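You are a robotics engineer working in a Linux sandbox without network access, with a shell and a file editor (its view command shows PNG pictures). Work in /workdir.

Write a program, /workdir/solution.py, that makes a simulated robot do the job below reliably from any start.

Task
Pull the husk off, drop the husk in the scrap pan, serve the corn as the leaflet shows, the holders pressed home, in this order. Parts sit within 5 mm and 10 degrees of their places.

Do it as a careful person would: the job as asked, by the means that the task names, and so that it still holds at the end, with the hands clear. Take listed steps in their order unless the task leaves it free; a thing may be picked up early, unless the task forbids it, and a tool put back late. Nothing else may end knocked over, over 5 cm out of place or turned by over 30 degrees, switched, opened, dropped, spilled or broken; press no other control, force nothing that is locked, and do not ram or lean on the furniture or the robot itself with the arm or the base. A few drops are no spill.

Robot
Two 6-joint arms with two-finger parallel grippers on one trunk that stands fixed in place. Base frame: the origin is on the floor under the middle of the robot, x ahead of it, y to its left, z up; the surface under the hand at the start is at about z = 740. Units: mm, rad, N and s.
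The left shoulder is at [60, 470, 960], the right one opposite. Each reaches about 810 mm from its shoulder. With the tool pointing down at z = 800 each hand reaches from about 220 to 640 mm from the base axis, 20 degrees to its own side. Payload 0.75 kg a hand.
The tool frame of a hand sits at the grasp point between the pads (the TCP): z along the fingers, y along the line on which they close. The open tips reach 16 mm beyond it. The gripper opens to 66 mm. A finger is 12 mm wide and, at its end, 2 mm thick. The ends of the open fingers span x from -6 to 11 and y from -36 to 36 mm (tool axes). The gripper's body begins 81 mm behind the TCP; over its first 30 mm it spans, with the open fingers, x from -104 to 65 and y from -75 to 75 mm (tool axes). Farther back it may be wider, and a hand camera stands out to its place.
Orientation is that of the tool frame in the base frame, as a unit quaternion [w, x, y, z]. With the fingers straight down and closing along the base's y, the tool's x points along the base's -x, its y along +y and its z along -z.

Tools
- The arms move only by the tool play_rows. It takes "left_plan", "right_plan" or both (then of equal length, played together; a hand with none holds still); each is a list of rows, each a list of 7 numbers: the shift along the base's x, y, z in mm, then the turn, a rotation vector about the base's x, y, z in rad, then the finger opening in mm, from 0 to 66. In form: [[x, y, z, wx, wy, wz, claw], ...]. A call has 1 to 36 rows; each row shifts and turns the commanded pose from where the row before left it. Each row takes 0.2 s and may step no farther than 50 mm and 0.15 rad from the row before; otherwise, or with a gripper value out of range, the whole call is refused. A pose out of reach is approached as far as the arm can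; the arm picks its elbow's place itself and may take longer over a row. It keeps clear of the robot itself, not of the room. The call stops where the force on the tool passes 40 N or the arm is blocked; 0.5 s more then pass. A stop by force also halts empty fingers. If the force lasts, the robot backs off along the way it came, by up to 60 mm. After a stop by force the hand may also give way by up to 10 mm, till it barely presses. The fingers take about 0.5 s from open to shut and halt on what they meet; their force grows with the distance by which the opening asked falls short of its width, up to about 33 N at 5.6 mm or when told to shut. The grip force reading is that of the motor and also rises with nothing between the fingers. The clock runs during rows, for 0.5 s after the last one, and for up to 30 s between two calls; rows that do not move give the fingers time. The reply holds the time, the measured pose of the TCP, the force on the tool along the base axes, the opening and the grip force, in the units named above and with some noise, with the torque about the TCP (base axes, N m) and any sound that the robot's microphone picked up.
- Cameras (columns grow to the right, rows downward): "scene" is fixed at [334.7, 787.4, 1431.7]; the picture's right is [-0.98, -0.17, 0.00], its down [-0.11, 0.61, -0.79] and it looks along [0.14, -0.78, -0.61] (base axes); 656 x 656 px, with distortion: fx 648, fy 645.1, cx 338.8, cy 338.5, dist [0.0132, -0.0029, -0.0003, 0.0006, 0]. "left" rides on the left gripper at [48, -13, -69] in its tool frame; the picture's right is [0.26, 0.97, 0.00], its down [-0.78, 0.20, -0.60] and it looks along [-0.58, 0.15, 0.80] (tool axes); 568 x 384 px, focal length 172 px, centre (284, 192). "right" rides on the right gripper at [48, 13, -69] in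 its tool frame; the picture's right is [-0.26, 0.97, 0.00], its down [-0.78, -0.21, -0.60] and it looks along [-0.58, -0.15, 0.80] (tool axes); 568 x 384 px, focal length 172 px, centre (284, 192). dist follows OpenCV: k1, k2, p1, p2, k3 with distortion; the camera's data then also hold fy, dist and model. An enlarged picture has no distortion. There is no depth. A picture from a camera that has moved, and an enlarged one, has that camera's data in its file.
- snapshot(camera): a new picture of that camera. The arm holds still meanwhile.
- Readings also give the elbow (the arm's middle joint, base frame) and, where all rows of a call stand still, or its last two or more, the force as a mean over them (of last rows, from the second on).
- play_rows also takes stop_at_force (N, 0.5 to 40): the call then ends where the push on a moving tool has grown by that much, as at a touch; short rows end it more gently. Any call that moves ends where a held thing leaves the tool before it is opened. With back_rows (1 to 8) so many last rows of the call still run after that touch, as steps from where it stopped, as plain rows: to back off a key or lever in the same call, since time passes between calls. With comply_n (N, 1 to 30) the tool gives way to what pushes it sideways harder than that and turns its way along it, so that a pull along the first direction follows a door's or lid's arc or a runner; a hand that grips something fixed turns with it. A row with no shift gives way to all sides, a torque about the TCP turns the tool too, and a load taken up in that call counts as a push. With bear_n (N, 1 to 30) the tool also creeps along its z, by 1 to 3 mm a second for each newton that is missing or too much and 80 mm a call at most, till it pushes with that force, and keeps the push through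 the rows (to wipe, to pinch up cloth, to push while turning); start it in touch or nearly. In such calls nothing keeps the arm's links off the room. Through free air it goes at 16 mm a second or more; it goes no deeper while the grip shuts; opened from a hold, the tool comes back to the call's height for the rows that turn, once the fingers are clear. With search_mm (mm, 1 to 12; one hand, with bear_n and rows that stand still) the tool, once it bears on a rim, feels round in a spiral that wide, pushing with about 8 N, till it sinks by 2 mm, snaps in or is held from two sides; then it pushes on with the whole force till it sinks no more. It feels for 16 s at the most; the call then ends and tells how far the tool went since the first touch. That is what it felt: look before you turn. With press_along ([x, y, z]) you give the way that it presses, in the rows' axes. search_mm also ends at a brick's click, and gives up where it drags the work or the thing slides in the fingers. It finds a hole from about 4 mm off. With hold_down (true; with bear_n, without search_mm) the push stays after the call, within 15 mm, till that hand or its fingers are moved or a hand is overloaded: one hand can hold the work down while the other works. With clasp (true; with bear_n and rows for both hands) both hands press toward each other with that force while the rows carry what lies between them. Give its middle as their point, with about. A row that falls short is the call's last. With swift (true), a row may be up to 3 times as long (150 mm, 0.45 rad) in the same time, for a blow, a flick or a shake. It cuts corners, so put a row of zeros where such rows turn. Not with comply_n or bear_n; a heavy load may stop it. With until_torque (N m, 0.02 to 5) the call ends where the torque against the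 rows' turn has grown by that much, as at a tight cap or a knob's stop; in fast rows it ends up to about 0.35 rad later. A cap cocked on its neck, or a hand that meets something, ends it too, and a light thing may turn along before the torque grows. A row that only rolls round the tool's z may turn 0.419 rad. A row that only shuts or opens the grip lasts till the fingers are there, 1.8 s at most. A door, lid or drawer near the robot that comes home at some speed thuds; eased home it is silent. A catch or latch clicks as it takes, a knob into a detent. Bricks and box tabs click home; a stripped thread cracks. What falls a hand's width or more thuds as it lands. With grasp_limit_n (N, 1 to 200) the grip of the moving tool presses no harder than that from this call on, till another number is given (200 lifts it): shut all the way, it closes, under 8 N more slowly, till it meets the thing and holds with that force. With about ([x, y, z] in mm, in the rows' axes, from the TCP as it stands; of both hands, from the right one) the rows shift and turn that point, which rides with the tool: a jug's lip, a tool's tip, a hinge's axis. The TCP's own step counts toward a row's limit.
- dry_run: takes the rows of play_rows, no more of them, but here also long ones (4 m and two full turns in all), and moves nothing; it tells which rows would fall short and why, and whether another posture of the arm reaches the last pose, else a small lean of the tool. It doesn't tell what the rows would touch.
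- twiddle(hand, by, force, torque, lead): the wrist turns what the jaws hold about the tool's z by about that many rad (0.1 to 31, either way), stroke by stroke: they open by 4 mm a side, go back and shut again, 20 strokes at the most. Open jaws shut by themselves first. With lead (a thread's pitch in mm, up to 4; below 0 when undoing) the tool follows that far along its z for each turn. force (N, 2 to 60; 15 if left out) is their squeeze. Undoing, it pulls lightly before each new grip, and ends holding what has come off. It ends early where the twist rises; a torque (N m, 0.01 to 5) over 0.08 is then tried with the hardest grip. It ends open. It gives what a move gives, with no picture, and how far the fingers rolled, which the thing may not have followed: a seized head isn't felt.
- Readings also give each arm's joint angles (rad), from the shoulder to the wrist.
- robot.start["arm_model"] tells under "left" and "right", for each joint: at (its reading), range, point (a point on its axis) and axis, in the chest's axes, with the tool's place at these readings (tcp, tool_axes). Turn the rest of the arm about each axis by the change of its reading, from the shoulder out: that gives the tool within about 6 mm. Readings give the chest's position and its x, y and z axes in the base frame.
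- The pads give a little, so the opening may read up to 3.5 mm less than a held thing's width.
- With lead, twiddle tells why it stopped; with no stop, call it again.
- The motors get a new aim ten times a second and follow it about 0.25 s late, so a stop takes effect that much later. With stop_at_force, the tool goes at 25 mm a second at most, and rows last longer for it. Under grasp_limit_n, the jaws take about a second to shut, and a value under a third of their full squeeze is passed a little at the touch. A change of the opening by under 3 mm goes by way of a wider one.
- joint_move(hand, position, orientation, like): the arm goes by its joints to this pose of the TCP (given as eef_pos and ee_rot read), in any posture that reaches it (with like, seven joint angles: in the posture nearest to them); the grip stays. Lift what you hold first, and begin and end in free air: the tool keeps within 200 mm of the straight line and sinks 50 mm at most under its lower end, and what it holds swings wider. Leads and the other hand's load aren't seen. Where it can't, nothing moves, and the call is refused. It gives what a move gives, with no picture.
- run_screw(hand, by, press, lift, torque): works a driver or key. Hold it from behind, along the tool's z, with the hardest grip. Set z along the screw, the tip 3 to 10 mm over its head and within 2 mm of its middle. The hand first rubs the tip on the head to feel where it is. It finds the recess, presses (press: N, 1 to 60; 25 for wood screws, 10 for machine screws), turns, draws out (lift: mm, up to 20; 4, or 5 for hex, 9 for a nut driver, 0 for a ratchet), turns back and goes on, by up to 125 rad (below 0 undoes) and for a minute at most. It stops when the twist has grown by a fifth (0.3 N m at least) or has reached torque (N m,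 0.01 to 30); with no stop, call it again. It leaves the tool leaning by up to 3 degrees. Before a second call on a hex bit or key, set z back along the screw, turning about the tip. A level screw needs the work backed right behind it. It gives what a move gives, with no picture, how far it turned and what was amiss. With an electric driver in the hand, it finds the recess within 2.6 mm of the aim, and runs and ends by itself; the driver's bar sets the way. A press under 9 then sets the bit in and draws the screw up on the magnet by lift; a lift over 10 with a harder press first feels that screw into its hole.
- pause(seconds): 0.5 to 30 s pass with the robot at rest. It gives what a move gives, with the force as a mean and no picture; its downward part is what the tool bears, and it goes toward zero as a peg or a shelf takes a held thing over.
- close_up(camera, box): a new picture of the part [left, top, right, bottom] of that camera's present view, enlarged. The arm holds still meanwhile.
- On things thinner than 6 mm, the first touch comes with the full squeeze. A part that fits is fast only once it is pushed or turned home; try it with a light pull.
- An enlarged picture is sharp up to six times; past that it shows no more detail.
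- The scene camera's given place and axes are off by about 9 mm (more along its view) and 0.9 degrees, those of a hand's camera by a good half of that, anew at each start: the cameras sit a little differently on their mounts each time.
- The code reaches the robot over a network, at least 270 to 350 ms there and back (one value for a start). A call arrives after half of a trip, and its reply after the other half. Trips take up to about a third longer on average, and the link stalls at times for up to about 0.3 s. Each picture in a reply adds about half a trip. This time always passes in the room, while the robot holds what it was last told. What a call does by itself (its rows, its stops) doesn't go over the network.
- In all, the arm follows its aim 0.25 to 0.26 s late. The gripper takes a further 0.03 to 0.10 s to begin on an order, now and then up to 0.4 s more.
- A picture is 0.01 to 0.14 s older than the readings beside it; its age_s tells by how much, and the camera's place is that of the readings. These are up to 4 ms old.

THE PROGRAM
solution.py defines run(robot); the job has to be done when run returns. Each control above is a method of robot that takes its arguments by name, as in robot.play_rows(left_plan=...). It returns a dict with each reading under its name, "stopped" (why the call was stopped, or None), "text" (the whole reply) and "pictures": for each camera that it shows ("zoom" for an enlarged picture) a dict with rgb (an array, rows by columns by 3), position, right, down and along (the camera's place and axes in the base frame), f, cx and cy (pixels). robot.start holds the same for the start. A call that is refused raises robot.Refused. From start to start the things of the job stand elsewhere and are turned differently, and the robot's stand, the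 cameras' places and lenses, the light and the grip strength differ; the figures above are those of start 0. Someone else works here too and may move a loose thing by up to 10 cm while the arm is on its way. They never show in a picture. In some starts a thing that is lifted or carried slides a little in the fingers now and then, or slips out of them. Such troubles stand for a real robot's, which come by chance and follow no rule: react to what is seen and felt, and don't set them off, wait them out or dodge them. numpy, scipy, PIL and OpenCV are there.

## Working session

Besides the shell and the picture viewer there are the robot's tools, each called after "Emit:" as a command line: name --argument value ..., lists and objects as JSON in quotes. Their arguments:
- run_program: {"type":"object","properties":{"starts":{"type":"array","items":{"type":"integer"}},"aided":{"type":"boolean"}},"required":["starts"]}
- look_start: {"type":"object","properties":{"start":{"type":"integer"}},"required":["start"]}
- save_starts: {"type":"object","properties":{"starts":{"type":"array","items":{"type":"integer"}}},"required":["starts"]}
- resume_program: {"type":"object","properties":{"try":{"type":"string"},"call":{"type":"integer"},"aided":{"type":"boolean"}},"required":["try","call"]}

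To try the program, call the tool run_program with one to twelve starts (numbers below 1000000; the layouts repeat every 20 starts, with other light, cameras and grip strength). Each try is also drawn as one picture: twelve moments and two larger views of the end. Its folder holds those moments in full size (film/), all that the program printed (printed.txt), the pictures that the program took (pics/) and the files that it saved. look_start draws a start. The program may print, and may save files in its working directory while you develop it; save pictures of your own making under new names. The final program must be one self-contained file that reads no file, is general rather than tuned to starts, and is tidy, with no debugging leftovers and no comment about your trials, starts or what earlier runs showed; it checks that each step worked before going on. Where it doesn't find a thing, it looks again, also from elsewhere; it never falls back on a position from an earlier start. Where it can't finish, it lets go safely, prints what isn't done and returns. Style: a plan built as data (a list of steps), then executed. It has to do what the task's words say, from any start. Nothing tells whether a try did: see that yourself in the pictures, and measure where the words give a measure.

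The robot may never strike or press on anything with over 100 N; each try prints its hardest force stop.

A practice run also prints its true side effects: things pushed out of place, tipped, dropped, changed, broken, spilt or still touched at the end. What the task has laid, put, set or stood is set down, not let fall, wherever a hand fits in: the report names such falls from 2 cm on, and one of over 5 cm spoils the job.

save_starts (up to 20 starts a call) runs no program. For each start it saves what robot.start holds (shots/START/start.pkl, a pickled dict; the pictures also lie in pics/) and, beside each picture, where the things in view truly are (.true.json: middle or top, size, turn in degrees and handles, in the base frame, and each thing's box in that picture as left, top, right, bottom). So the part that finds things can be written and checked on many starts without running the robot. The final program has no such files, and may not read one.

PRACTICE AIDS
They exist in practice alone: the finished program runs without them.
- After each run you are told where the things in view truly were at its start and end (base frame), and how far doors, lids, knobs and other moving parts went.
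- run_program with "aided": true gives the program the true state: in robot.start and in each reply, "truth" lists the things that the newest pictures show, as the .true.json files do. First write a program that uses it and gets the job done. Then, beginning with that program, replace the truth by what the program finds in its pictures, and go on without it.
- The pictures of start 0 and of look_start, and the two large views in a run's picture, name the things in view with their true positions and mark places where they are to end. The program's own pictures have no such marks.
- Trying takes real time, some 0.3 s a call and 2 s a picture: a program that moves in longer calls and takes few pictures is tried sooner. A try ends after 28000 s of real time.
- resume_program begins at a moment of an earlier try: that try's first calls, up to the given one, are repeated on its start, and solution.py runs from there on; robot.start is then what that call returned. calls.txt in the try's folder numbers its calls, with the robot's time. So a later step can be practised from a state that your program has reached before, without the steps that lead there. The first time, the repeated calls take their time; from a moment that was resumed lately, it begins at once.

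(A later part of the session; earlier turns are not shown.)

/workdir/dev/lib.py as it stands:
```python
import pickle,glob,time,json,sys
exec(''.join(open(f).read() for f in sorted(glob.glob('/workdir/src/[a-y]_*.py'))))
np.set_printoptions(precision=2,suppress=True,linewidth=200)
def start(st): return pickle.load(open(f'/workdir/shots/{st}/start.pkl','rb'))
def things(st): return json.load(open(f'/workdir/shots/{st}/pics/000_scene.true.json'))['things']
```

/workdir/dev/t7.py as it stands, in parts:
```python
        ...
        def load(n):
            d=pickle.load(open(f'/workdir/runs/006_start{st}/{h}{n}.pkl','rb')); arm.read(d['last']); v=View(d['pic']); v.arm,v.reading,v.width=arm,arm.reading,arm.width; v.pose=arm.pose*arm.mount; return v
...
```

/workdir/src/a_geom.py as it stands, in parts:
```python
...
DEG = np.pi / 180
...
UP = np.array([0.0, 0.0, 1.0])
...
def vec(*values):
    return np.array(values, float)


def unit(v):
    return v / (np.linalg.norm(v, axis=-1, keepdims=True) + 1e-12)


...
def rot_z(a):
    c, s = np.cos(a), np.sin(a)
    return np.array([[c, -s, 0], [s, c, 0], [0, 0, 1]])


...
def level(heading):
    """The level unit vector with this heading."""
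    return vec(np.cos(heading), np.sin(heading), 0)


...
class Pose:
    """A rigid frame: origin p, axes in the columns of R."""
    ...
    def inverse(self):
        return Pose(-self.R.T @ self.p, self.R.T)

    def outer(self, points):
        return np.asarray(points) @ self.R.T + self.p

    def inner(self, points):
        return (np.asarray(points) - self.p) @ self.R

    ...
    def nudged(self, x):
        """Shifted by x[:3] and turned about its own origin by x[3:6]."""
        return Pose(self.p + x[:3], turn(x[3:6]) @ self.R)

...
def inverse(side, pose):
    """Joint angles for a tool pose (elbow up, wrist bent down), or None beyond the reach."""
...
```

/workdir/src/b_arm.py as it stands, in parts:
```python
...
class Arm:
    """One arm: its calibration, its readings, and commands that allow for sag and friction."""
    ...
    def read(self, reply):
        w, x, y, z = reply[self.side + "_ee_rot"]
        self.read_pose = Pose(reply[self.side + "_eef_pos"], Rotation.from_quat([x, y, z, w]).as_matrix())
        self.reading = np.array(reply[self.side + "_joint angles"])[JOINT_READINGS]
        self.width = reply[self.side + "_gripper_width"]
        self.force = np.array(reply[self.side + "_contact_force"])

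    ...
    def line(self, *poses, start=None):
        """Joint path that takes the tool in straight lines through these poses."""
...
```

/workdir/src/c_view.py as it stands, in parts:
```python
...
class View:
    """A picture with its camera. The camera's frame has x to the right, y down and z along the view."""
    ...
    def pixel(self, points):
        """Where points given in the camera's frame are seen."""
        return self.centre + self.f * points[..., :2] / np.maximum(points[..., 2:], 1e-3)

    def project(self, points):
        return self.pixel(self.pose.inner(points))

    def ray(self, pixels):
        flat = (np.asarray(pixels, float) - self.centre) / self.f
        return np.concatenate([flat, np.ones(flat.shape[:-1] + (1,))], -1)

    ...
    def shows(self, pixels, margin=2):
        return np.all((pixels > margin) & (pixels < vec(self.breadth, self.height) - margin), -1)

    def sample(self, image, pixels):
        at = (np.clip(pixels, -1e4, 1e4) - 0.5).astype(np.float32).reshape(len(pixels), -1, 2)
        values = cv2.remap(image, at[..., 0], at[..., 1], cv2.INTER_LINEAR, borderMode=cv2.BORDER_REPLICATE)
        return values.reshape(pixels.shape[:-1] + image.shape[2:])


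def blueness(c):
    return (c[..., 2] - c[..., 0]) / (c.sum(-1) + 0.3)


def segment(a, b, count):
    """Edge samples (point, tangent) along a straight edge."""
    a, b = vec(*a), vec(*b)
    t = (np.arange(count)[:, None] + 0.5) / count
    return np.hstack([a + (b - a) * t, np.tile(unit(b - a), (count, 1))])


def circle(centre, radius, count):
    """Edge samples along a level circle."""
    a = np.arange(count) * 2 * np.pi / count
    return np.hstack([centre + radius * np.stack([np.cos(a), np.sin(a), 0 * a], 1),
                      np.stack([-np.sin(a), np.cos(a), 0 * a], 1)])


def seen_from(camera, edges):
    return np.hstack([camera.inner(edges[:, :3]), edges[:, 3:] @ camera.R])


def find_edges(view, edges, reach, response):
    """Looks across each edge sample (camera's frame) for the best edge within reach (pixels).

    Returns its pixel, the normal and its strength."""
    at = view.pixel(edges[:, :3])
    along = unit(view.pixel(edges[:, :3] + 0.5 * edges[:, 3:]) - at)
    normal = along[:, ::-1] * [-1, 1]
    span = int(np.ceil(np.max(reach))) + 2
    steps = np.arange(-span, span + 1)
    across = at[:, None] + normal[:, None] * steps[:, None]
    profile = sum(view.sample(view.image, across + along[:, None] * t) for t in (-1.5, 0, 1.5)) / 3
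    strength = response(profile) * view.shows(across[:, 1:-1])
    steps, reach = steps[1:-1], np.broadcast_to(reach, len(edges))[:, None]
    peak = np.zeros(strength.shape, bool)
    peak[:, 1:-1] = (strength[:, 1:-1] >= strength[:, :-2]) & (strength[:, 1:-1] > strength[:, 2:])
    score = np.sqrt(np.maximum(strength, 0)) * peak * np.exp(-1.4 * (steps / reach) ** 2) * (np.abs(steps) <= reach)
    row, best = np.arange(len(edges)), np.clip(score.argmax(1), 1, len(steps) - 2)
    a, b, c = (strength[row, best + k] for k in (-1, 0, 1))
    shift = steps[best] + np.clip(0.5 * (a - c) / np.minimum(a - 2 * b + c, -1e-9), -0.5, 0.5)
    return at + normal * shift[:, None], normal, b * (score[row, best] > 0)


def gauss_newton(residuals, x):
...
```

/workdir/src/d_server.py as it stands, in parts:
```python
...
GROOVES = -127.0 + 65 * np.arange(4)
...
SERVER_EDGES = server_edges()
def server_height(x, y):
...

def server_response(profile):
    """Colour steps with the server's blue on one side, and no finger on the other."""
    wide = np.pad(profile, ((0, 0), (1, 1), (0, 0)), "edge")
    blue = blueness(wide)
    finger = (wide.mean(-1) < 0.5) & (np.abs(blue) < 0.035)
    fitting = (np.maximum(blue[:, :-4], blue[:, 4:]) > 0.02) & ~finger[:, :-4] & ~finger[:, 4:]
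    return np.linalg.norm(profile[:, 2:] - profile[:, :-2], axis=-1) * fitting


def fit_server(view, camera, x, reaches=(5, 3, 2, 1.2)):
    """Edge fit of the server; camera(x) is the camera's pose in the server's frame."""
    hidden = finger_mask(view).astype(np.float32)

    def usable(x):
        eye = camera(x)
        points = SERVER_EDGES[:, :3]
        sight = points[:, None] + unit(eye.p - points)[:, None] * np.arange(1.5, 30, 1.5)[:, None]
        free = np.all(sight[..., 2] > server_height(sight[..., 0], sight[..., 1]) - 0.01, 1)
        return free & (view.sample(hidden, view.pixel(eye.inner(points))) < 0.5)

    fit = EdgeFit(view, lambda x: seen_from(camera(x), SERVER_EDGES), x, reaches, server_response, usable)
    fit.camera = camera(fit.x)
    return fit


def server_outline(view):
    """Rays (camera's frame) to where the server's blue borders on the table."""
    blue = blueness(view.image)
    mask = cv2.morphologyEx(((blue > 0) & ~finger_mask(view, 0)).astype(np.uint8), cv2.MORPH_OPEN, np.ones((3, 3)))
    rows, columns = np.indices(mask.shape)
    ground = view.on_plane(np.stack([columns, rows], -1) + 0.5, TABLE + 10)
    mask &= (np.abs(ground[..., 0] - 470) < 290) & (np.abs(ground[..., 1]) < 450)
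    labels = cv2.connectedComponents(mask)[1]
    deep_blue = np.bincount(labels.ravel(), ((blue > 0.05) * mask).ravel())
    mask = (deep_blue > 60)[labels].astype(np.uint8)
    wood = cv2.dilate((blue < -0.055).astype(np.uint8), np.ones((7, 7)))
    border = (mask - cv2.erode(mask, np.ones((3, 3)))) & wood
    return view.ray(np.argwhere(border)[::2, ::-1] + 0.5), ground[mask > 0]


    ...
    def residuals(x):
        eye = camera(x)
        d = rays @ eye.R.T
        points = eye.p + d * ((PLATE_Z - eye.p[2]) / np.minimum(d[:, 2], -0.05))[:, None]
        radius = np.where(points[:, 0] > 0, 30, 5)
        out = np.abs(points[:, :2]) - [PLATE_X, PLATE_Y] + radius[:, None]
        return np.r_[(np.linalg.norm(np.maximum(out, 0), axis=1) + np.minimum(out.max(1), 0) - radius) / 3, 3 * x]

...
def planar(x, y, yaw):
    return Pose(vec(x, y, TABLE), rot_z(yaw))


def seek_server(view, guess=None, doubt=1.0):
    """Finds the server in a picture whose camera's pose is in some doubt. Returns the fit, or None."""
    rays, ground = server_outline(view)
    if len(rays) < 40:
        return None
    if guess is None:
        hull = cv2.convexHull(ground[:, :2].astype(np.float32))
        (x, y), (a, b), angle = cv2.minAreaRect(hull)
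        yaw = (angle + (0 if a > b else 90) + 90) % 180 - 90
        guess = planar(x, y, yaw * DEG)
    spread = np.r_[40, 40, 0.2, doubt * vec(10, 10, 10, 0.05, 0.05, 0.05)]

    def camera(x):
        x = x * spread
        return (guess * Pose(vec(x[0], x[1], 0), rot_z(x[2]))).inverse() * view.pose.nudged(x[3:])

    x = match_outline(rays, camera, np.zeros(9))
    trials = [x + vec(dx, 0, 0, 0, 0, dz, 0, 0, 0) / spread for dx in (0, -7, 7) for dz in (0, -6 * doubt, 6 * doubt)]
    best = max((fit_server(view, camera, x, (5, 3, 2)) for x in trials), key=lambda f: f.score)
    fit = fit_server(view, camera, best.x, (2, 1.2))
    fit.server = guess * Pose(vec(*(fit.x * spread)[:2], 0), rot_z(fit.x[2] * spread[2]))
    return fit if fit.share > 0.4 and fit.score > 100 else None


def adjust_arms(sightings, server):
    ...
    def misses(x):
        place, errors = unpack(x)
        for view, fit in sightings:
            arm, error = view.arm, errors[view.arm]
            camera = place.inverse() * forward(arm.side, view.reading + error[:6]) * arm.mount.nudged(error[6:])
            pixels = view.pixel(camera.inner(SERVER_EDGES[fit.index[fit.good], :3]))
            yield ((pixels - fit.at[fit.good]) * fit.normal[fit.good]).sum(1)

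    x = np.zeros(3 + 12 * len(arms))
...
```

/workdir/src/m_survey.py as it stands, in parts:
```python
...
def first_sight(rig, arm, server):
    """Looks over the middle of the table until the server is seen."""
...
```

View /workdir/dev/m1.png

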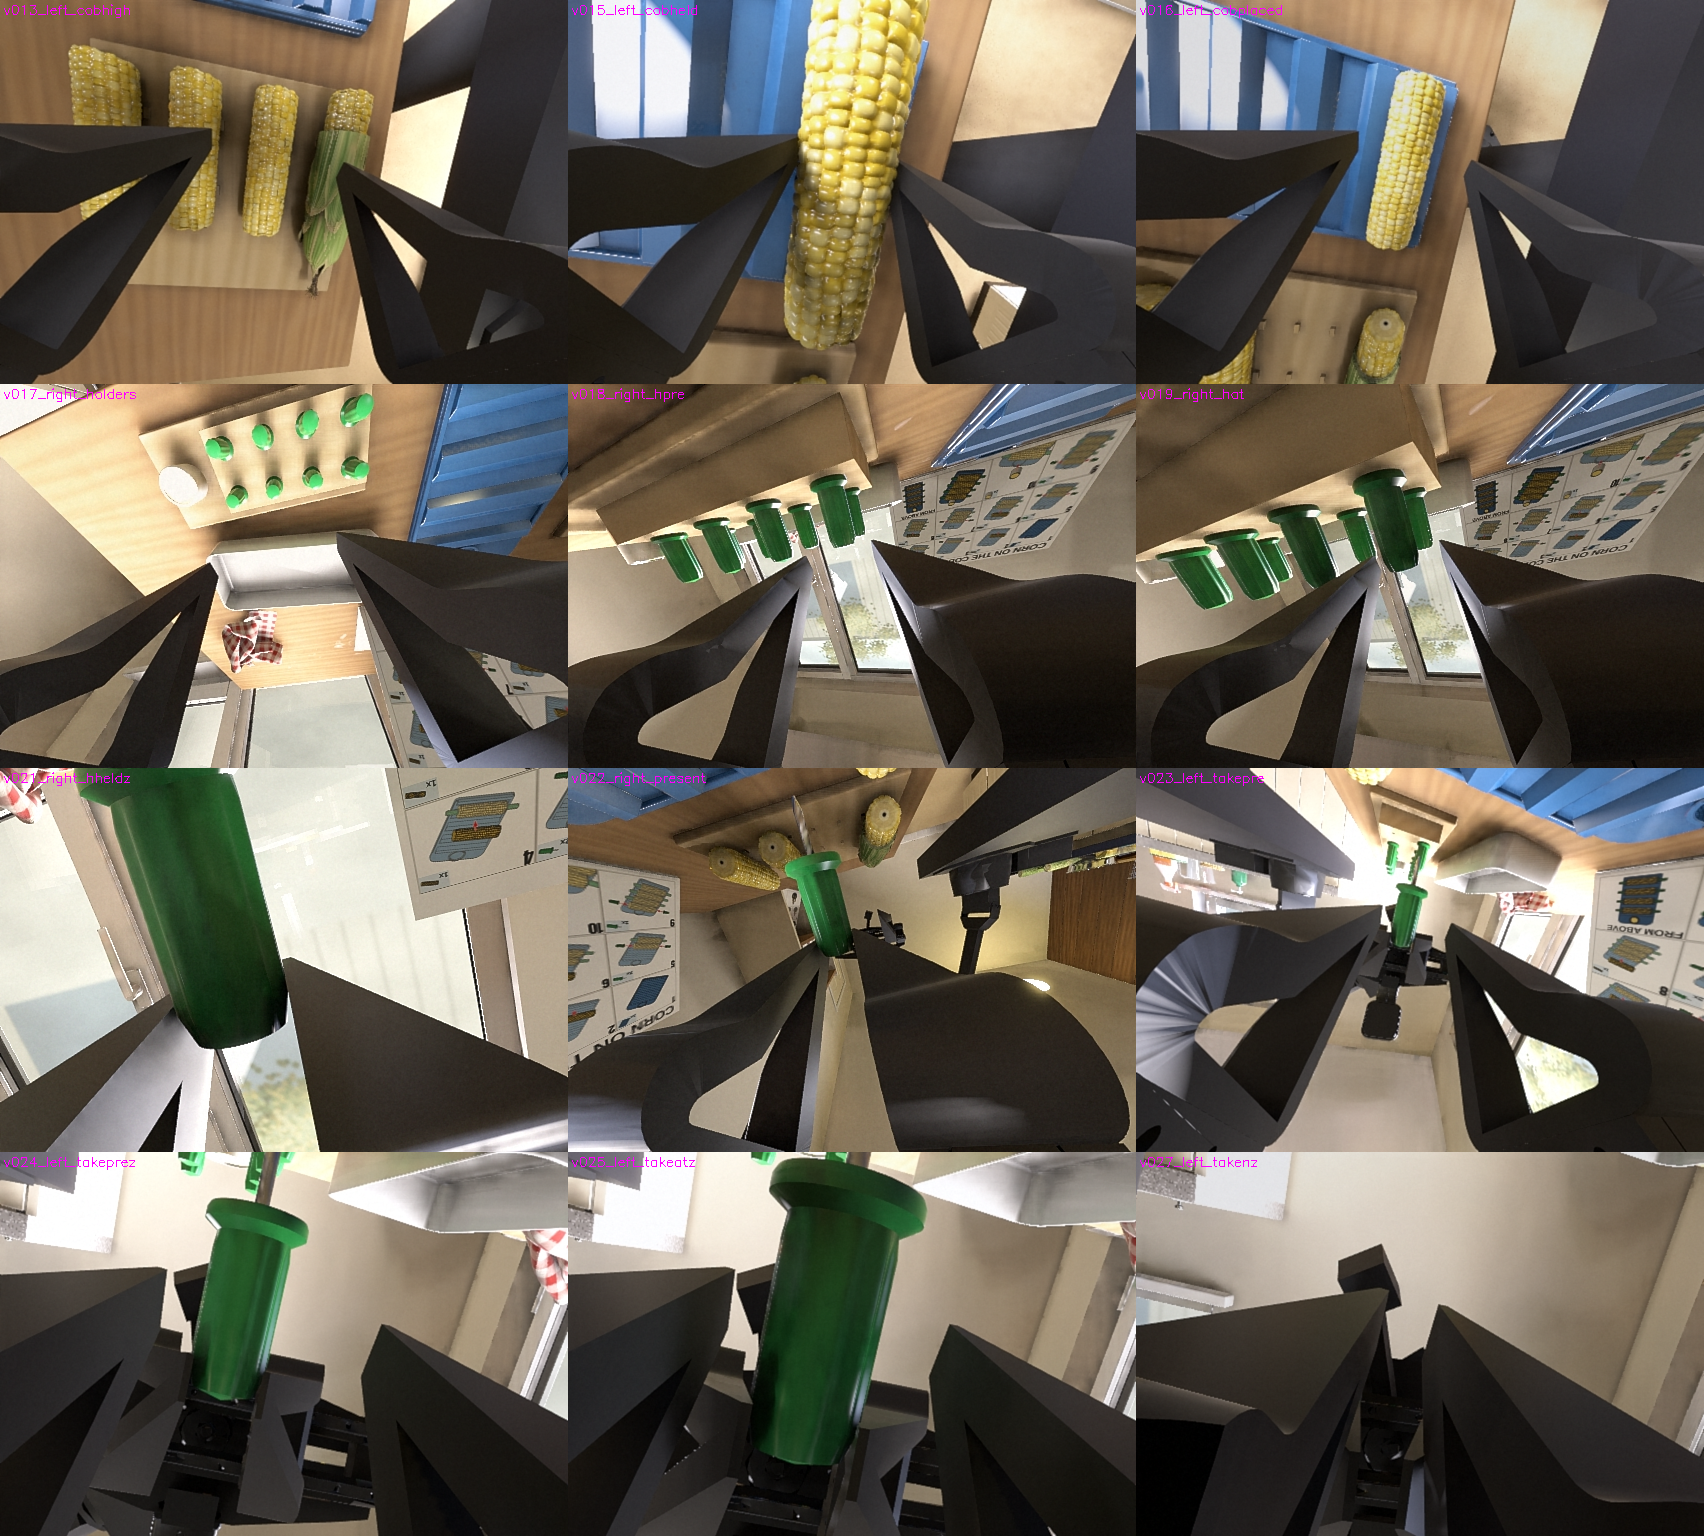

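```bash
cd /workdir; cat >> dev/lib.py <<'E'
class FakeArm: pass
def loadv(f):
    """view saved by the harness"""
    f=f.replace('.png','').replace('.pkl',''); d=pickle.load(open(f+'.pkl','rb')); R=d['R']
    v=View(dict(rgb=cv2.imread(f+'.png')[:,:,::-1],f=d['f'],cx=d['centre'][0],cy=d['centre'][1],position=d['p'],right=R[:,0],down=R[:,1],along=R[:,2]))
    v.arms={}
    for side,a in d['arms'].items():
        arm=Arm.__new__(Arm); arm.side=side; arm.reading=a['reading']; arm.offset=a['offset']; arm.mount=Pose(a['mp'],a['mR']); arm.width=a['width']; arm.cargo=np.zeros((0,3)); v.arms[side]=arm
    if d['side']: v.arm=v.arms[d['side']]; v.reading=v.arm.reading; v.width=v.arm.width
    v.truth=d['truth']; v.server=d['server'] and Pose(*d['server']); v.name=f; v.d=d
    return v
def rectify(v,P,ur,vr,s):
    u=np.arange(ur[0],ur[1],1/s); w=np.arange(vr[1],vr[0],-1/s); U,V=np.meshgrid(u,w)
    im=v.sample(v.rgb,v.project(P.outer(np.stack([U,V,0*U],-1)))).copy()
    for a in range(int(np.ceil(ur[0]/10)*10),int(ur[1]),10):
        x=int((a-ur[0])*s); cv2.line(im,(x,0),(x,8),(255,0,0),1)
        if a%20==0: cv2.putText(im,str(a),(x-10,20),0,.35,(255,0,0),1)
    for a in range(int(np.ceil(vr[0]/10)*10),int(vr[1]),10):
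        y=int((vr[1]-a)*s); cv2.line(im,(0,y),(8,y),(255,0,0),1); cv2.putText(im,str(a),(10,y+4),0,.35,(255,0,0),1)
    return im
def save(im,f='/workdir/dev/m1.png'): cv2.imwrite(f,im[:,:,::-1])
def g1(p): return sorted(glob.glob('/workdir/runs/'+p))
E
cd dev; cat > t11.py <<'E'
from lib import *
ims=[]
for st in(1,3):
    v=loadv(g1(f'009_start{st}/v*holders.png')[0]); H=np.array([t['centre'] for t in things(st) if t['name']=='corn holder']); ts=[t for t in things(st) if t['name']=='corn server'][0]
    M=v.server*planar(*ts['centre'][:2],(ts['yaw']+90)*DEG).inverse(); yaw=([t for t in things(st) if t['name']=='corn holder'][0]['yaw']+90)*DEG
    c=M.outer(H.mean(0)); ims.append(rectify(v,Pose(vec(c[0],c[1],776),rot_z(yaw)),(-80,100),(-180,130),3))
v=loadv(g1('009_start1/v*takeatz.png')[0]); ims.append(cv2.resize(loadv(g1('009_start3/v*takeprez.png')[0]).rgb[:,150:400],(605,930)))
save(np.hstack(ims))
for st in range(20):
    T=things(st); ts=[t for t in T if t['name']=='corn server'][0]; S=planar(*ts['centre'][:2],(ts['yaw']+90)*DEG)
    H=[t for t in T if t['name']=='corn holder']; pan=[t for t in T if t['name']=='scrap pan inside']
    if not H or not pan: print(st,'?');continue
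    yaw=(H[0]['yaw']+90)*DEG; P=np.array([t['centre'] for t in H]); 
    print(st,len(H),S.p[:2],ts['yaw']+90,'row1',P[P[:,1].argsort()[-2:],:2].ravel(),H[0]['yaw']+90,'pan',pan[0]['top'][:2],pan[0]['yaw']-90,'ends',[S.outer([x,-75,0])[1].round() for x in GROOVES])
E
python3 t11.py | sed 's/np.float64//g'
```

```text
0 8 [456. -31.] 3.0 row1 [ 412. -185.  364. -182.] -4.0 pan [529.0, -292.0] 0.0 ends [(-113.0), (-109.0), (-106.0), (-102.0)]
1 8 [455.  10.] -4.0 row1 [ 389. -187.  341. -185.] -3.0 pan [527.0, -286.0] -10.0 ends [(-56.0), (-60.0), (-65.0), (-70.0)]
2 8 [433.   5.] 2.0 row1 [ 340. -173.  388. -172.] 1.0 pan [524.0, -285.0] 2.0 ends [(-74.0), (-72.0), (-70.0), (-68.0)]
3 8 [455.  18.] -10.0 row1 [ 410. -190.  362. -187.] -4.0 pan [530.0, -290.0] 0.0 ends [(-34.0), (-45.0), (-56.0), (-68.0)]
4 8 [441. -19.] 8.0 row1 [ 341. -185.  389. -185.] 0.0 pan [521.0, -290.0] 4.0 ends [(-111.0), (-102.0), (-93.0), (-84.0)]
5 8 [441.  15.] 9.0 row1 [ 338. -173.  386. -170.] 4.0 pan [529.0, -263.0] -3.0 ends [(-79.0), (-69.0), (-59.0), (-48.0)]
6 8 [438.   8.] 5.0 row1 [ 410. -190.  363. -182.] -9.0 pan [530.0, -290.0] 0.0 ends [(-78.0), (-72.0), (-66.0), (-61.0)]
7 8 [451.  12.] 15.0 row1 [ 392. -191.  344. -187.] -4.0 pan [528.0, -280.0] -1.0 ends [(-93.0), (-76.0), (-60.0), (-43.0)]
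8 8 [440.   9.] -9.0 row1 [ 405. -185.  358. -173.] -13.0 pan [530.0, -290.0] 0.0 ends [(-45.0), (-55.0), (-66.0), (-76.0)]
9 8 [460.  -1.] -5.0 row1 [ 341. -185.  389. -185.] 0.0 pan [525.0, -280.0] 6.0 ends [(-65.0), (-70.0), (-76.0), (-82.0)]
10 8 [439.   8.] 7.0 row1 [ 393. -189.  345. -186.] -3.0 pan [528.0, -266.0] 6.0 ends [(-82.0), (-74.0), (-66.0), (-58.0)]
11 8 [448. -32.] 2.0 row1 [ 341. -187.  389. -185.] 3.0 pan [530.0, -290.0] 0.0 ends [(-111.0), (-109.0), (-107.0), (-105.0)]
12 8 [455.  15.] 4.0 row1 [ 408. -178.  361. -174.] -5.0 pan [529.0, -264.0] 2.0 ends [(-69.0), (-64.0), (-60.0), (-55.0)]
13 8 [447. -18.] -2.0 row1 [ 337. -171.  385. -171.] 0.0 pan [504.0, -280.0] 1.0 ends [(-89.0), (-91.0), (-93.0), (-95.0)]
14 8 [448. -14.] -1.0 row1 [ 393. -183.  346. -180.] -3.0 pan [521.0, -287.0] 3.0 ends [(-87.0), (-88.0), (-89.0), (-90.0)]
15 8 [462. -30.] -4.0 row1 [ 341. -185.  389. -185.] 0.0 pan [530.0, -290.0] 0.0 ends [(-96.0), (-100.0), (-105.0), (-110.0)]
16 8 [445.  13.] -1.0 row1 [ 342. -184.  390. -183.] 2.0 pan [532.0, -289.0] -4.0 ends [(-60.0), (-61.0), (-62.0), (-63.0)]
17 8 [449. -27.] 3.0 row1 [ 341. -185.  389. -185.] 0.0 pan [535.0, -285.0] -2.0 ends [(-109.0), (-105.0), (-102.0), (-98.0)]
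18 8 [454. -13.] -3.0 row1 [ 388. -169.  340. -167.] -1.0 pan [514.0, -273.0] 1.0 ends [(-81.0), (-85.0), (-88.0), (-91.0)]
19 8 [442. -17.] -6.0 row1 [ 394. -186.  346. -185.] -1.0 pan [530.0, -290.0] 0.0 ends [(-78.0), (-85.0), (-92.0), (-99.0)]
```

View /workdir/dev/m1.png

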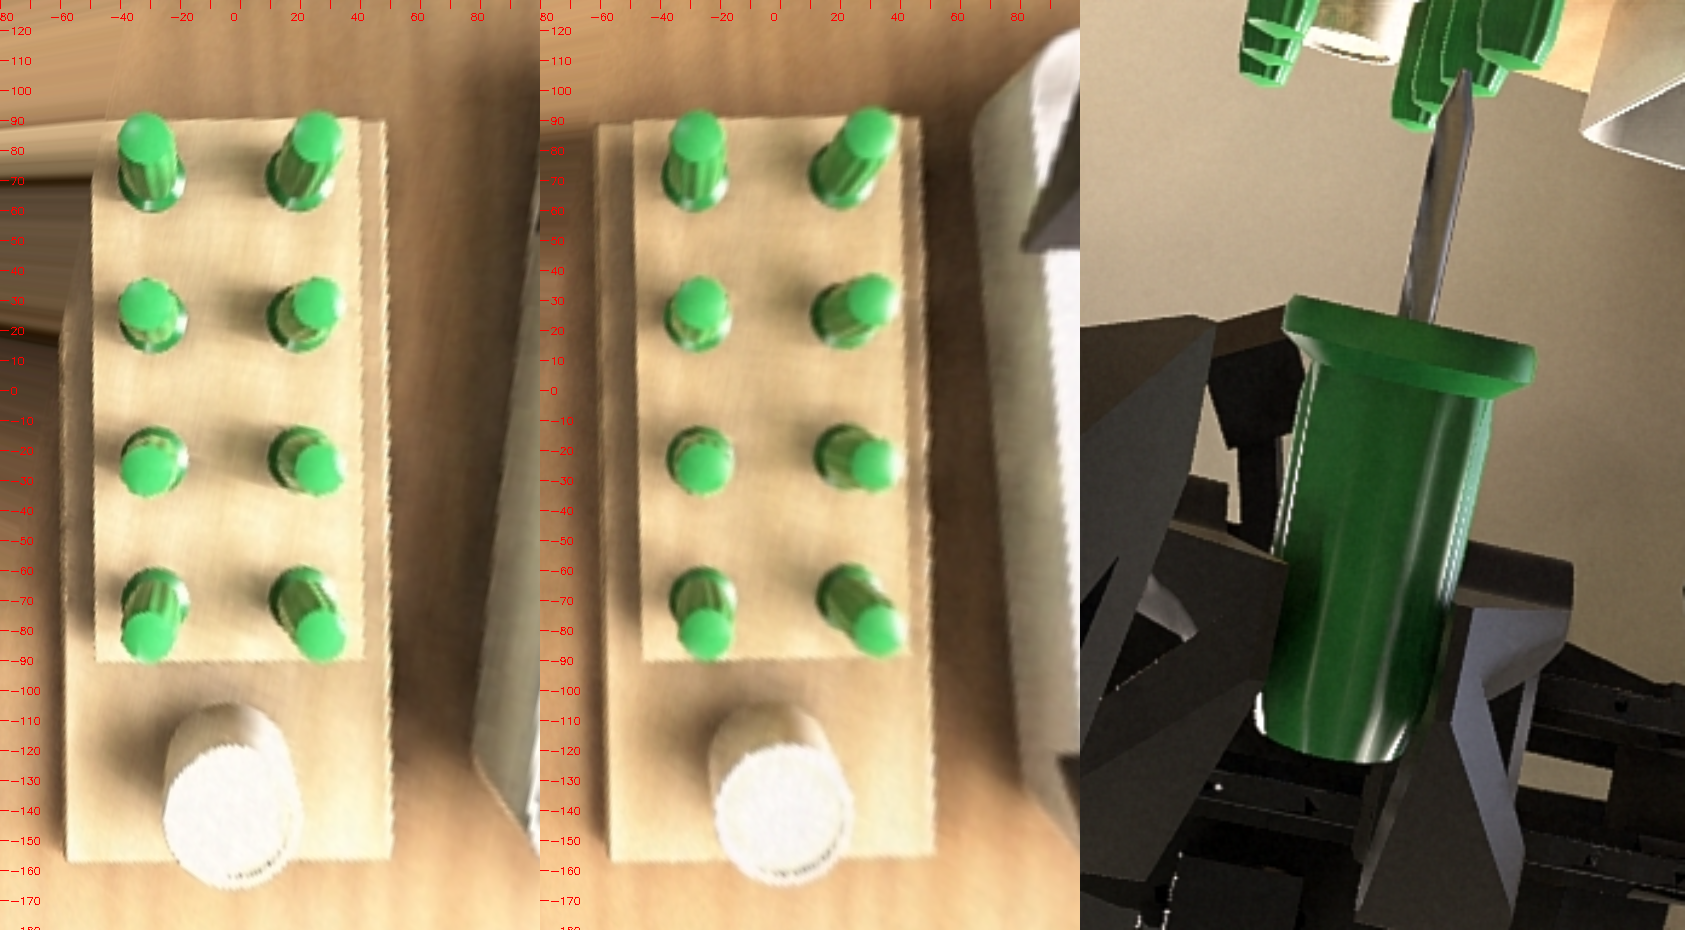

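```bash
cd /workdir; python3 - <<'E'
s=open('src/c_view.py').read()
i=s.index('def blueness')
s=s[:i]+'''def segment(a, b, count):
    """Edge samples (point, tangent) along a straight edge."""
    a, b = vec(*a), vec(*b)
    t = (np.arange(count)[:, None] + 0.5) / count
    return np.hstack([a + (b - a) * t, np.tile(unit(b - a), (count, 1))])


def circle(centre, radius, count):
    """Edge samples along a circle about the z axis."""
    a = np.arange(count) * 2 * np.pi / count
    return np.hstack([centre + radius * np.stack([np.cos(a), np.sin(a), 0 * a], 1),
                      np.stack([-np.sin(a), np.cos(a), 0 * a], 1)])


def turned_part(*profile):
    """Corner points of a convex round part, from (z, radius) pairs."""
    return np.vstack([circle(vec(0, 0, z), radius, 32)[:, :3] for z, radius in profile])


def silhouette(parts, camera, spacing, wanted=None):
    """Edge samples round the outline of a solid of convex parts, with the inside against their normals."""
    def flat(points):
        points = camera.inner(points)
        return points[:, :2] / np.maximum(points[:, 2:], 1.0)

    rings = [part[cv2.convexHull(flat(part).astype(np.float32), returnPoints=False)[::-1, 0]] for part in parts]
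    edges = []
    for ring in rings[:wanted]:
        steps = np.roll(ring, -1, 0) - ring
        way = np.r_[0, np.cumsum(np.linalg.norm(steps, axis=1))]
        at = np.arange(spacing / 2, way[-1], spacing)
        k = np.searchsorted(way, at) - 1
        points = ring[k] + unit(steps[k]) * (at - way[k])[:, None]
        free = np.ones(len(points), bool)
        for other in (flat(r) for r in rings if r is not ring):
            normals = unit(np.roll(other, -1, 0) - other)[:, ::-1] * [-1, 1]
            free &= (flat(points) @ normals.T - (other * normals).sum(1)).max(1) > 0.002
        edges.append(np.hstack([points, unit(steps[k])])[free])
    return np.vstack(edges)


def find_edges(view, edges, reach, response):
    """Looks across each edge sample (camera's frame) for the best edge within reach (pixels).

    Returns its pixel, the normal and its strength."""
    at = view.pixel(edges[:, :3])
    along = unit(view.pixel(edges[:, :3] + 0.5 * edges[:, 3:]) - at)
    normal = along[:, ::-1] * [-1, 1]
    span = int(np.ceil(np.max(reach))) + 2
    steps = np.arange(-span, span + 1)
    across = at[:, None] + normal[:, None] * steps[:, None]
    profile = sum(view.sample(view.image, across + along[:, None] * t) for t in (-1.5, 0, 1.5)) / 3
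    strength = response(profile) * view.shows(across[:, 1:-1])
    steps, reach = steps[1:-1], reach[:, None]
    peak = np.zeros(strength.shape, bool)
    peak[:, 1:-1] = (strength[:, 1:-1] >= strength[:, :-2]) & (strength[:, 1:-1] > strength[:, 2:])
    score = np.sqrt(np.maximum(strength, 0)) * peak * np.exp(-1.4 * (steps / reach) ** 2) * (np.abs(steps) <= reach)
    row, best = np.arange(len(edges)), np.clip(score.argmax(1), 1, len(steps) - 2)
    a, b, c = (strength[row, best + k] for k in (-1, 0, 1))
    shift = steps[best] + np.clip(0.5 * (a - c) / np.minimum(a - 2 * b + c, -1e-9), -0.5, 0.5)
    return at + normal * shift[:, None], normal, b * (score[row, best] > 0)


def colour_step(colour):
    """A response to edges that have this colour on their inner side."""
    def response(profile):
        c = colour(profile)
        return c[:, :-2] - c[:, 2:]
    return response


def gauss_newton(residuals, x):
    r = residuals(x)
    J = np.stack([(residuals(x + 1e-4 * e) - r) / 1e-4 for e in np.eye(len(x))], 1)
    return x - np.linalg.lstsq(J, r, rcond=None)[0]


class EdgeFit:
    """Fits a thing to the edges in a picture.

    camera(x) is the camera's pose in the thing's frame; each x is a priori 0 give or take 1. Each feature is a
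    pair: edges(camera) gives the samples that can be seen, and response rates the edges found across them.
    reaches are the search widths in mm, round by round. score counts the samples found, share is their part."""

    def __init__(self, view, camera, x, features, reaches, faint=0.015, noise=1.0):
        self.x = np.array(x, float)
        for mm in reaches:
            eye, found = camera(self.x), []
            for edges, response in features:
                samples = edges(eye)
                seen = np.hstack([eye.inner(samples[:, :3]), samples[:, 3:] @ eye.R])
                use = (seen[:, 2] > 15) & view.shows(view.pixel(seen[:, :3]), 3)
                if use.any():
                    reach = np.clip(mm * view.f / seen[use, 2], 2, 60)
                    found.append((samples[use, :3], reach, *find_edges(view, seen[use], reach, response)))
            if sum(len(f[0]) for f in found) < 6:
                self.share = self.score = 0.0
                return
            self.points, reach, self.at, self.normal, strength = map(np.concatenate, zip(*found))
            trust = np.clip((strength - faint) / (3.3 * faint), 0, 1)
            for _ in range(3):
                weight = np.sqrt(trust) / (1 + (self.misses(view, camera(self.x)) / (0.3 * reach)) ** 2) / noise
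                self.x = gauss_newton(lambda x: np.r_[weight * self.misses(view, camera(x)), x], self.x)
            miss = np.abs(self.misses(view, camera(self.x))) / reach
            self.good = (trust > 0.3) & (miss < 0.5)
            self.score = (trust * np.exp(-4 * miss ** 2)).sum()
            self.share = self.score / len(miss)

    def misses(self, view, eye):
        return ((view.pixel(eye.inner(self.points)) - self.at) * self.normal).sum(1)


def best(fits):
    return max(fits, key=lambda fit: fit.score, default=None)


# ---------------------------------------------------------------- the fingers in their own camera

TIP_Z, TIP_X = 16.0, (-2.4, 7.9)
GAP_PER_WIDTH = 1.037
FINGER_SECTIONS = np.array([(-58, -24, 29, 30), (-40, -22, 29, 28), (-32, -19, 17.5, 24), (TIP_Z, *TIP_X, 1.8)])


def finger_edges(width):
    edges = []
    for s in (-1, 1):
        y = s * width / 2 * GAP_PER_WIDTH
        back, front = vec(TIP_X[0], y, TIP_Z), vec(TIP_X[1], y + s * 1.74, TIP_Z)
        edges += [segment(back, (TIP_X[1], y, TIP_Z), 8),
                  segment(front, front + 22 * vec(0.199, s * 0.444, -1), 14),
                  segment(back, back + 22 * vec(-0.346, s * 0.094, -1), 14)]
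    return np.vstack(edges)


def behind_fingers(view, points, grow=1.0):
    """Tells which points (camera's frame) the camera's own fingers hide."""
    eye, points = view.arm.mount.p, view.arm.mount.outer(points)
    z = np.r_[np.arange(-57, TIP_Z, 1.5), TIP_Z + grow]
    t = (z - eye[2]) / np.maximum(points[:, 2:] - eye[2], 1e-3)
    x, y = (eye[k] + t * (points[:, k, None] - eye[k]) for k in (0, 1))
    back, front, thick = (np.interp(z, FINGER_SECTIONS[:, 0], FINGER_SECTIONS[:, k]) for k in (1, 2, 3))
    y = np.abs(y) - view.width / 2 * GAP_PER_WIDTH
    return np.any((t > 0) & (t < 1.03) & (x > back - grow) & (x < front + grow) & (y > -grow) & (y < thick + grow), 1)


def unhidden(view, edges):
    """Wraps edges(camera) so that it leaves out what the fingers hide."""
    def visible(eye):
        samples = edges(eye)
        return samples[~behind_fingers(view, eye.inner(samples[:, :3]))]
    return visible


def finger_mask(view):
    """Pixels in which the fingers hide the table."""
    rows, columns = np.indices((view.height // 4, view.breadth // 4))
    rays = view.ray(4 * np.stack([columns, rows], -1).reshape(-1, 2) + 2)
    hidden = behind_fingers(view, 500 * rays).reshape(rows.shape).astype(np.uint8)
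    return cv2.resize(hidden, (view.breadth, view.height), interpolation=cv2.INTER_NEAREST) > 0


def calibrate_mount(view):
    """Finds where the camera sits from its picture of the open fingers before the server."""
    given, edges = view.arm.mount, finger_edges(view.width)
    spread = vec(8, 8, 10, 0.004, 0.004, 0.008)
    blue = cv2.GaussianBlur(view.image[..., 2], (0, 0), 2.5)
    slope = np.hypot(cv2.Sobel(blue, -1, 1, 0), cv2.Sobel(blue, -1, 0, 1)) * (cv2.erode(blue, np.ones((11, 11))) < 0.6)
    grid = np.stack(np.meshgrid(*[np.arange(-n, n + 1, 1.5) for n in (18, 15, 27)]), -1).reshape(-1, 3)
    pixels = view.pixel(given.inner(edges[None, :, :3] - grid[:, None]))
    scores = np.sqrt(view.sample(slope, pixels) * view.shows(pixels)).mean(1)

    def response(profile):
        b = profile[..., 2]
        return np.abs(b[:, 2:] - b[:, :-2]) * (np.minimum(b[:, 2:], b[:, :-2]) < 0.65)

    fit = best(EdgeFit(view, lambda x: given.nudged(x * spread), np.r_[grid[i], 0, 0, 0] / spread,
                       [(lambda eye: edges, response)], (3, 1.5, 0.7, 0.5), 0.03) for i in np.argsort(-scores)[:4])
    return given.nudged(fit.x * spread) if fit.score > 0.6 * len(edges) else None
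'''
s=s.replace("row, best = np.arange(len(edges)), np.clip(score.argmax(1), 1, len(steps) - 2)","row, top = np.arange(len(edges)), np.clip(score.argmax(1), 1, len(steps) - 2)").replace("strength[row, best + k]","strength[row, top + k]").replace("steps[best]","steps[top]").replace("score[row, best]","score[row, top]")
open('src/c_view.py','w').write(s)
s=open('src/d_server.py').read()
s=s.replace('''def server_response''','''def visible_server_edges(eye):
    points = SERVER_EDGES[:, :3]
    sight = points[:, None] + unit(eye.p - points)[:, None] * np.arange(1.5, 30, 1.5)[:, None]
    return SERVER_EDGES[np.all(sight[..., 2] > server_height(sight[..., 0], sight[..., 1]) - 0.01, 1)]


def blueness(c):
    return (c[..., 2] - c[..., 0]) / (c.sum(-1) + 0.3)


def server_response''')
a=s.index('def fit_server'); b=s.index('def server_outline')
s=s[:a]+s[b:]
s=s.replace("finger_mask(view, 0)","finger_mask(view)")
s=s.replace('''    best = max((fit_server(view, camera, x, (5, 3, 2)) for x in trials), key=lambda f: f.score)
    fit = fit_server(view, camera, best.x, (2, 1.2))
''','''    features = [(unhidden(view, visible_server_edges), server_response)]
    rough = best(EdgeFit(view, camera, x, features, (5, 3, 2)) for x in trials)
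    fit = EdgeFit(view, camera, rough.x, features, (2, 1.2))
''')
s=s.replace('''            pixels = view.pixel(camera.inner(SERVER_EDGES[fit.index[fit.good], :3]))
            yield ((pixels - fit.at[fit.good]) * fit.normal[fit.good]).sum(1)
''','''            yield fit.misses(view, camera)[fit.good]
''')
open('src/d_server.py','w').write(s)
E
cat >> dev/lib.py <<'E'
def draw(v,fit,im=None,s=1):
    im=cv2.resize(v.rgb,None,fx=s,fy=s,interpolation=cv2.INTER_CUBIC) if im is None else im
    if fit is not None and fit.score>0:
        for p,g in zip(fit.at,fit.good): cv2.circle(im,(int(p[0]*s),int(p[1]*s)),1,(255,0,255) if g else (255,0,0),-1)
    return im
def label(im,t): cv2.putText(im,str(t),(3,12),0,.42,(255,0,255),1); return im
def grid(ims,c):
    ims=list(ims); ims+=[0*ims[0]]*(-len(ims)%c); return np.vstack([np.hstack(ims[i:i+c]) for i in range(0,len(ims),c)])
E
cd dev; cat > t12.py <<'E'
from lib import *
ims=[]
for f in g1('00[789]_start*/v*first_sight.png'):
    v=loadv(f); t=time.time(); r=seek_server(v); print(f[14:],r and (round(r.share,2),int(r.score),r.server.p),round(time.time()-t,1))
    if not r and len(ims)<6:
        im=v.rgb.copy(); im[finger_mask(v),0]=160; rays,_=server_outline(v); p=v.pixel(rays).astype(int); im[p[:,1],p[:,0]]=(255,0,255); ims.append(label(im,f[14:]))
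if ims: save(grid(ims,3))
E
python3 t12.py
```

```text
007_start0/v001_left_first_sight.png (np.float64(0.79), 563, array([462.14, -27.71, 740.  ])) 0.2
007_start0/v007_right_first_sight.png (np.float64(0.78), 512, array([457.25, -31.17, 740.  ])) 0.2
007_start2/v001_left_first_sight.png (np.float64(0.79), 511, array([439.22,   2.62, 740.  ])) 0.2
007_start2/v007_right_first_sight.png None 0.2
007_start2/v008_right_first_sight.png None 0.2
007_start2/v009_right_first_sight.png (np.float64(0.71), 529, array([425.85,  10.21, 740.  ])) 0.2
008_start0/v001_left_first_sight.png (np.float64(0.79), 560, array([462.44, -27.72, 740.  ])) 0.2
008_start0/v007_right_first_sight.png (np.float64(0.76), 501, array([456.63, -30.73, 740.  ])) 0.2
008_start1/v001_left_first_sight.png (np.float64(0.82), 542, array([454.89,   2.1 , 740.  ])) 0.2
008_start1/v007_right_first_sight.png (np.float64(0.79), 528, array([453.7,   6.5, 740. ])) 0.2
008_start2/v001_left_first_sight.png (np.float64(0.79), 511, array([439.22,   2.62, 740.  ])) 0.2
008_start2/v007_right_first_sight.png None 0.2
008_start2/v008_right_first_sight.png None 0.2
008_start2/v009_right_first_sight.png (np.float64(0.71), 526, array([424.17,   9.91, 740.  ])) 0.2
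009_start1/v001_left_first_sight.png (np.float64(0.83), 546, array([454.86,   1.77, 740.  ])) 0.2
009_start1/v007_right_first_sight.png (np.float64(0.79), 527, array([454.16,   6.85, 740.  ])) 0.2
009_start3/v001_left_first_sight.png (np.float64(0.86), 538, array([452.  ,  10.15, 740.  ])) 0.2
009_start3/v007_right_first_sight.png (np.float64(0.82), 553, array([456.56,  12.49, 740.  ])) 0.2
```

View /workdir/dev/m1.png

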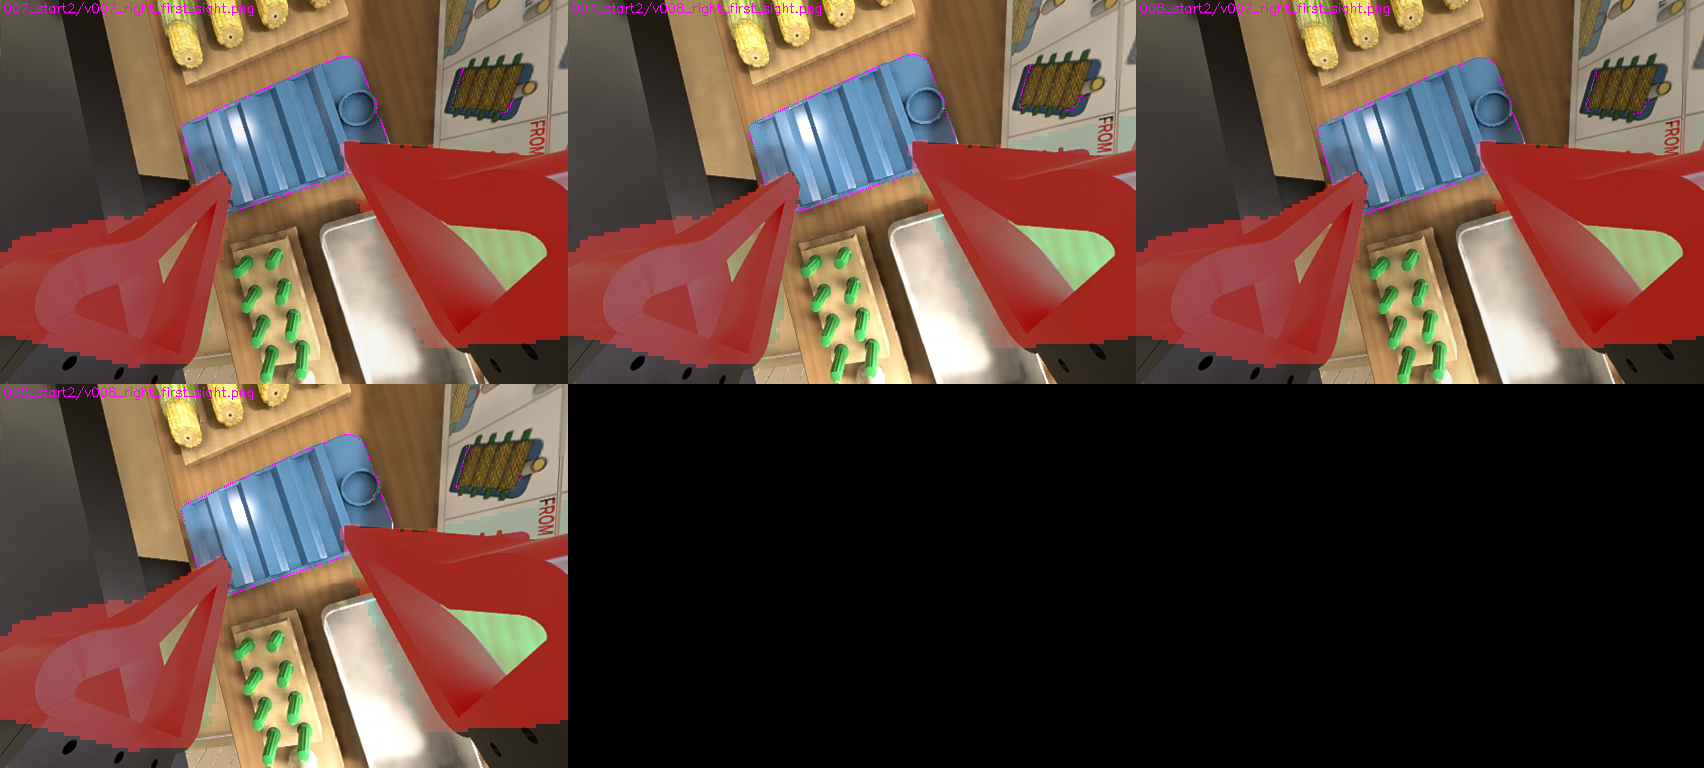

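```bash
cd /workdir; python3 - <<'E'
s=open('src/d_server.py').read()
s=s.replace("(deep_blue > 60)[labels]","(deep_blue > max(60, 0.2 * deep_blue.max()))[labels]").replace("(np.abs(ground[..., 0] - 470) < 290)","(np.abs(ground[..., 0] - 450) < 270)")
open('src/d_server.py','w').write(s)
E
cat > src/e_things.py <<'E'


# ---------------------------------------------------------------- round things
# Each has its axis along the z of its frame.

def along(point, axis):
    """A frame at a point with its z along an axis; its x is level."""
    z = unit(axis)
    x = unit(np.cross(UP, z)) if abs(z[2]) < 0.999 else unit(np.cross([0, 1, 0], z))
    return Pose(point, np.stack([x, np.cross(z, x), z], 1))


def fit_round(view, kind, guess, doubt, reaches, noise=1.0):
    """Fits a round thing near a guessed pose. doubt: mm along its own x, y and z, and rad about its x and y."""
    def pose(x):
        return guess * Pose(np.zeros(3), np.eye(3)).nudged(np.r_[x * doubt, 0])

    fit = EdgeFit(view, lambda x: pose(x).inverse() * view.pose, np.zeros(5), kind(view), reaches, noise=noise)
    fit.pose = pose(fit.x)
    return fit


# A holder's frame lies under its collar; z points along the handle, away from the spike.
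SPIKE, HANDLE = 20.0, 40.0
COLLAR_PART = turned_part((0, 11), (3, 11))
HANDLE_PART = turned_part((3, 8), (36, 8), (HANDLE, 7))
SPIKE_PART = turned_part((-SPIKE, 0.3), (3 - SPIKE, 1.5), (0, 1.5))


def greenness(c):
    return np.minimum(c[..., 1] - c[..., 0], 1.5 * (c[..., 1] - c[..., 2])) / (c.sum(-1) + 0.3)


def holder_features(view):
    spacing = 200 / view.f
    return [(unhidden(view, lambda eye: silhouette([COLLAR_PART, HANDLE_PART], eye, spacing)),
             colour_step(lambda c: 1.5 * np.clip(greenness(c), -0.02, 0.14)))]
E
cd dev; cat > t13.py <<'E'
from lib import *
ims=[]
for st in(1,3):
  ts=[t for t in things(st) if t['name']=='corn server'][0]
  for f in g1(f'009_start{st}/v*_holders.png')+g1(f'009_start{st}/v*_hpre.png')[:1]:
    v=loadv(f); M=v.server*planar(*ts['centre'][:2],(ts['yaw']+90)*DEG).inverse(); im=None; out=[]
    for t in things(st):
        if t['name']=='corn holder':
            c=M.outer(t['centre'])-10*UP; fit=fit_round(v,holder_features,along(c,UP),vec(8,8,1,.03,.03),(6,3,1.5,1)); im=draw(v,fit,im,2); out.append(np.r_[fit.pose.p-c,fit.pose.R[:2,2]/DEG,fit.share])
    print(np.array(out)); ims.append(im[:384,200:768])
  for n in('hheldz','takeprez','takeatz','present'):
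    v=loadv(g1(f'009_start{st}/v*_{n}.png')[0]); R=v.arms['right'].pose
    g=R*along(vec(2.7,0,6)-unit(vec(-np.sin(70*DEG),0,-np.cos(70*DEG)))*(38 if st==1 else 32),vec(-np.sin(70*DEG),0,-np.cos(70*DEG)))
    fit=fit_round(v,holder_features,g,vec(5,5,5,.1,.1),(6,4,2,1,.5)); h=R.inverse()*fit.pose; print(n,h.p,h.R[:,2],fit.share); ims.append(draw(v,fit))
save(grid(ims,3))
E
python3 t13.py
```

```text
[[-4.15  2.59 -0.4   0.44 -1.91  0.89]
 [-4.91  1.46 -0.19  0.73 -1.43  0.88]
 [-4.42  0.58 -0.22  0.85  1.23  0.85]
 [-5.36 -0.65 -0.27  1.09  2.33  0.77]
 [-2.99  1.71 -0.19  0.68 -1.62  0.63]
 [-3.83  0.48 -0.14 -0.48 -1.55  0.71]
 [-3.44 -0.3  -0.15 -0.73  1.83  0.67]
 [-3.93 -1.48 -0.13  0.7   1.89  0.52]]
[[  3.45   0.2   -1.09  -0.26  -0.43   0.73]
 [  2.86  -4.24  -0.79  -0.58  -1.54   0.57]
 [  0.79  -5.5   -0.09  -0.4   -1.29   0.49]
 [  1.83 -10.34  -0.01   0.03  -0.77   0.35]
 [  9.49  -1.68  -1.09  -0.01  -0.17   0.41]
 [ 10.66  -7.53  -0.96   0.16  -0.88   0.76]
 [  3.78  -7.1   -0.08   0.39  -0.49   0.37]
 [ -2.06  -3.54   0.18   0.19   0.07   0.1 ]]
hheldz [41.83 -1.15 16.31] [-0.89  0.07 -0.44] 0.48109628686235895
takeprez [41.97  1.28 24.15] [-0.85 -0.01 -0.53] 0.46904672134918546
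takeatz [40.37 -0.03 21.45] [-0.87  0.   -0.5 ] 0.3775145540657232
present [41.23  0.16 13.9 ] [-0.96  0.   -0.29] 0.627903121682054
[[-2.24  3.27 -0.46 -0.08 -2.21  0.81]
 [-3.4   2.11 -0.2  -0.26 -1.94  0.83]
 [-0.86 -0.24 -0.04  0.05  0.19  0.26]
 [-2.81 -1.04 -0.3   0.8   2.28  0.69]
 [-0.92  3.16 -0.28 -0.34 -2.01  0.64]
 [-1.94  1.99 -0.22 -0.98 -2.3   0.62]
 [-1.73  0.27 -0.16 -0.45  1.99  0.5 ]
 [-1.38 -1.01 -0.2   0.41  2.24  0.55]]
[[  8.48   0.3   -1.36  -0.46   0.24   0.64]
 [  9.3   -5.69  -1.55  -0.45  -0.68   0.54]
 [  6.18  -9.71  -1.33   0.5   -0.2    0.48]
 [  6.67 -11.44  -1.15   1.08   0.22   0.37]
 [  2.04   1.94   0.09   0.1   -0.17   0.3 ]
 [ 16.24  -6.75  -1.76  -0.16  -0.49   0.47]
 [  1.45  -1.78   0.03   0.64   0.32   0.35]
 [ -5.37   3.11  -0.2   -0.5    0.11   0.33]]
hheldz [33.47  2.48  9.23] [-0.96 -0.06 -0.28] 0.5194823888037132
takeprez [33.1   1.61 15.16] [-0.94 -0.05 -0.34] 0.5510740163636145
takeatz [32.15  0.93 16.06] [-0.94 -0.05 -0.35] 0.5253761482936621
present [31.86  1.81 11.69] [-0.92 -0.06 -0.38] 0.7484053652368334
```

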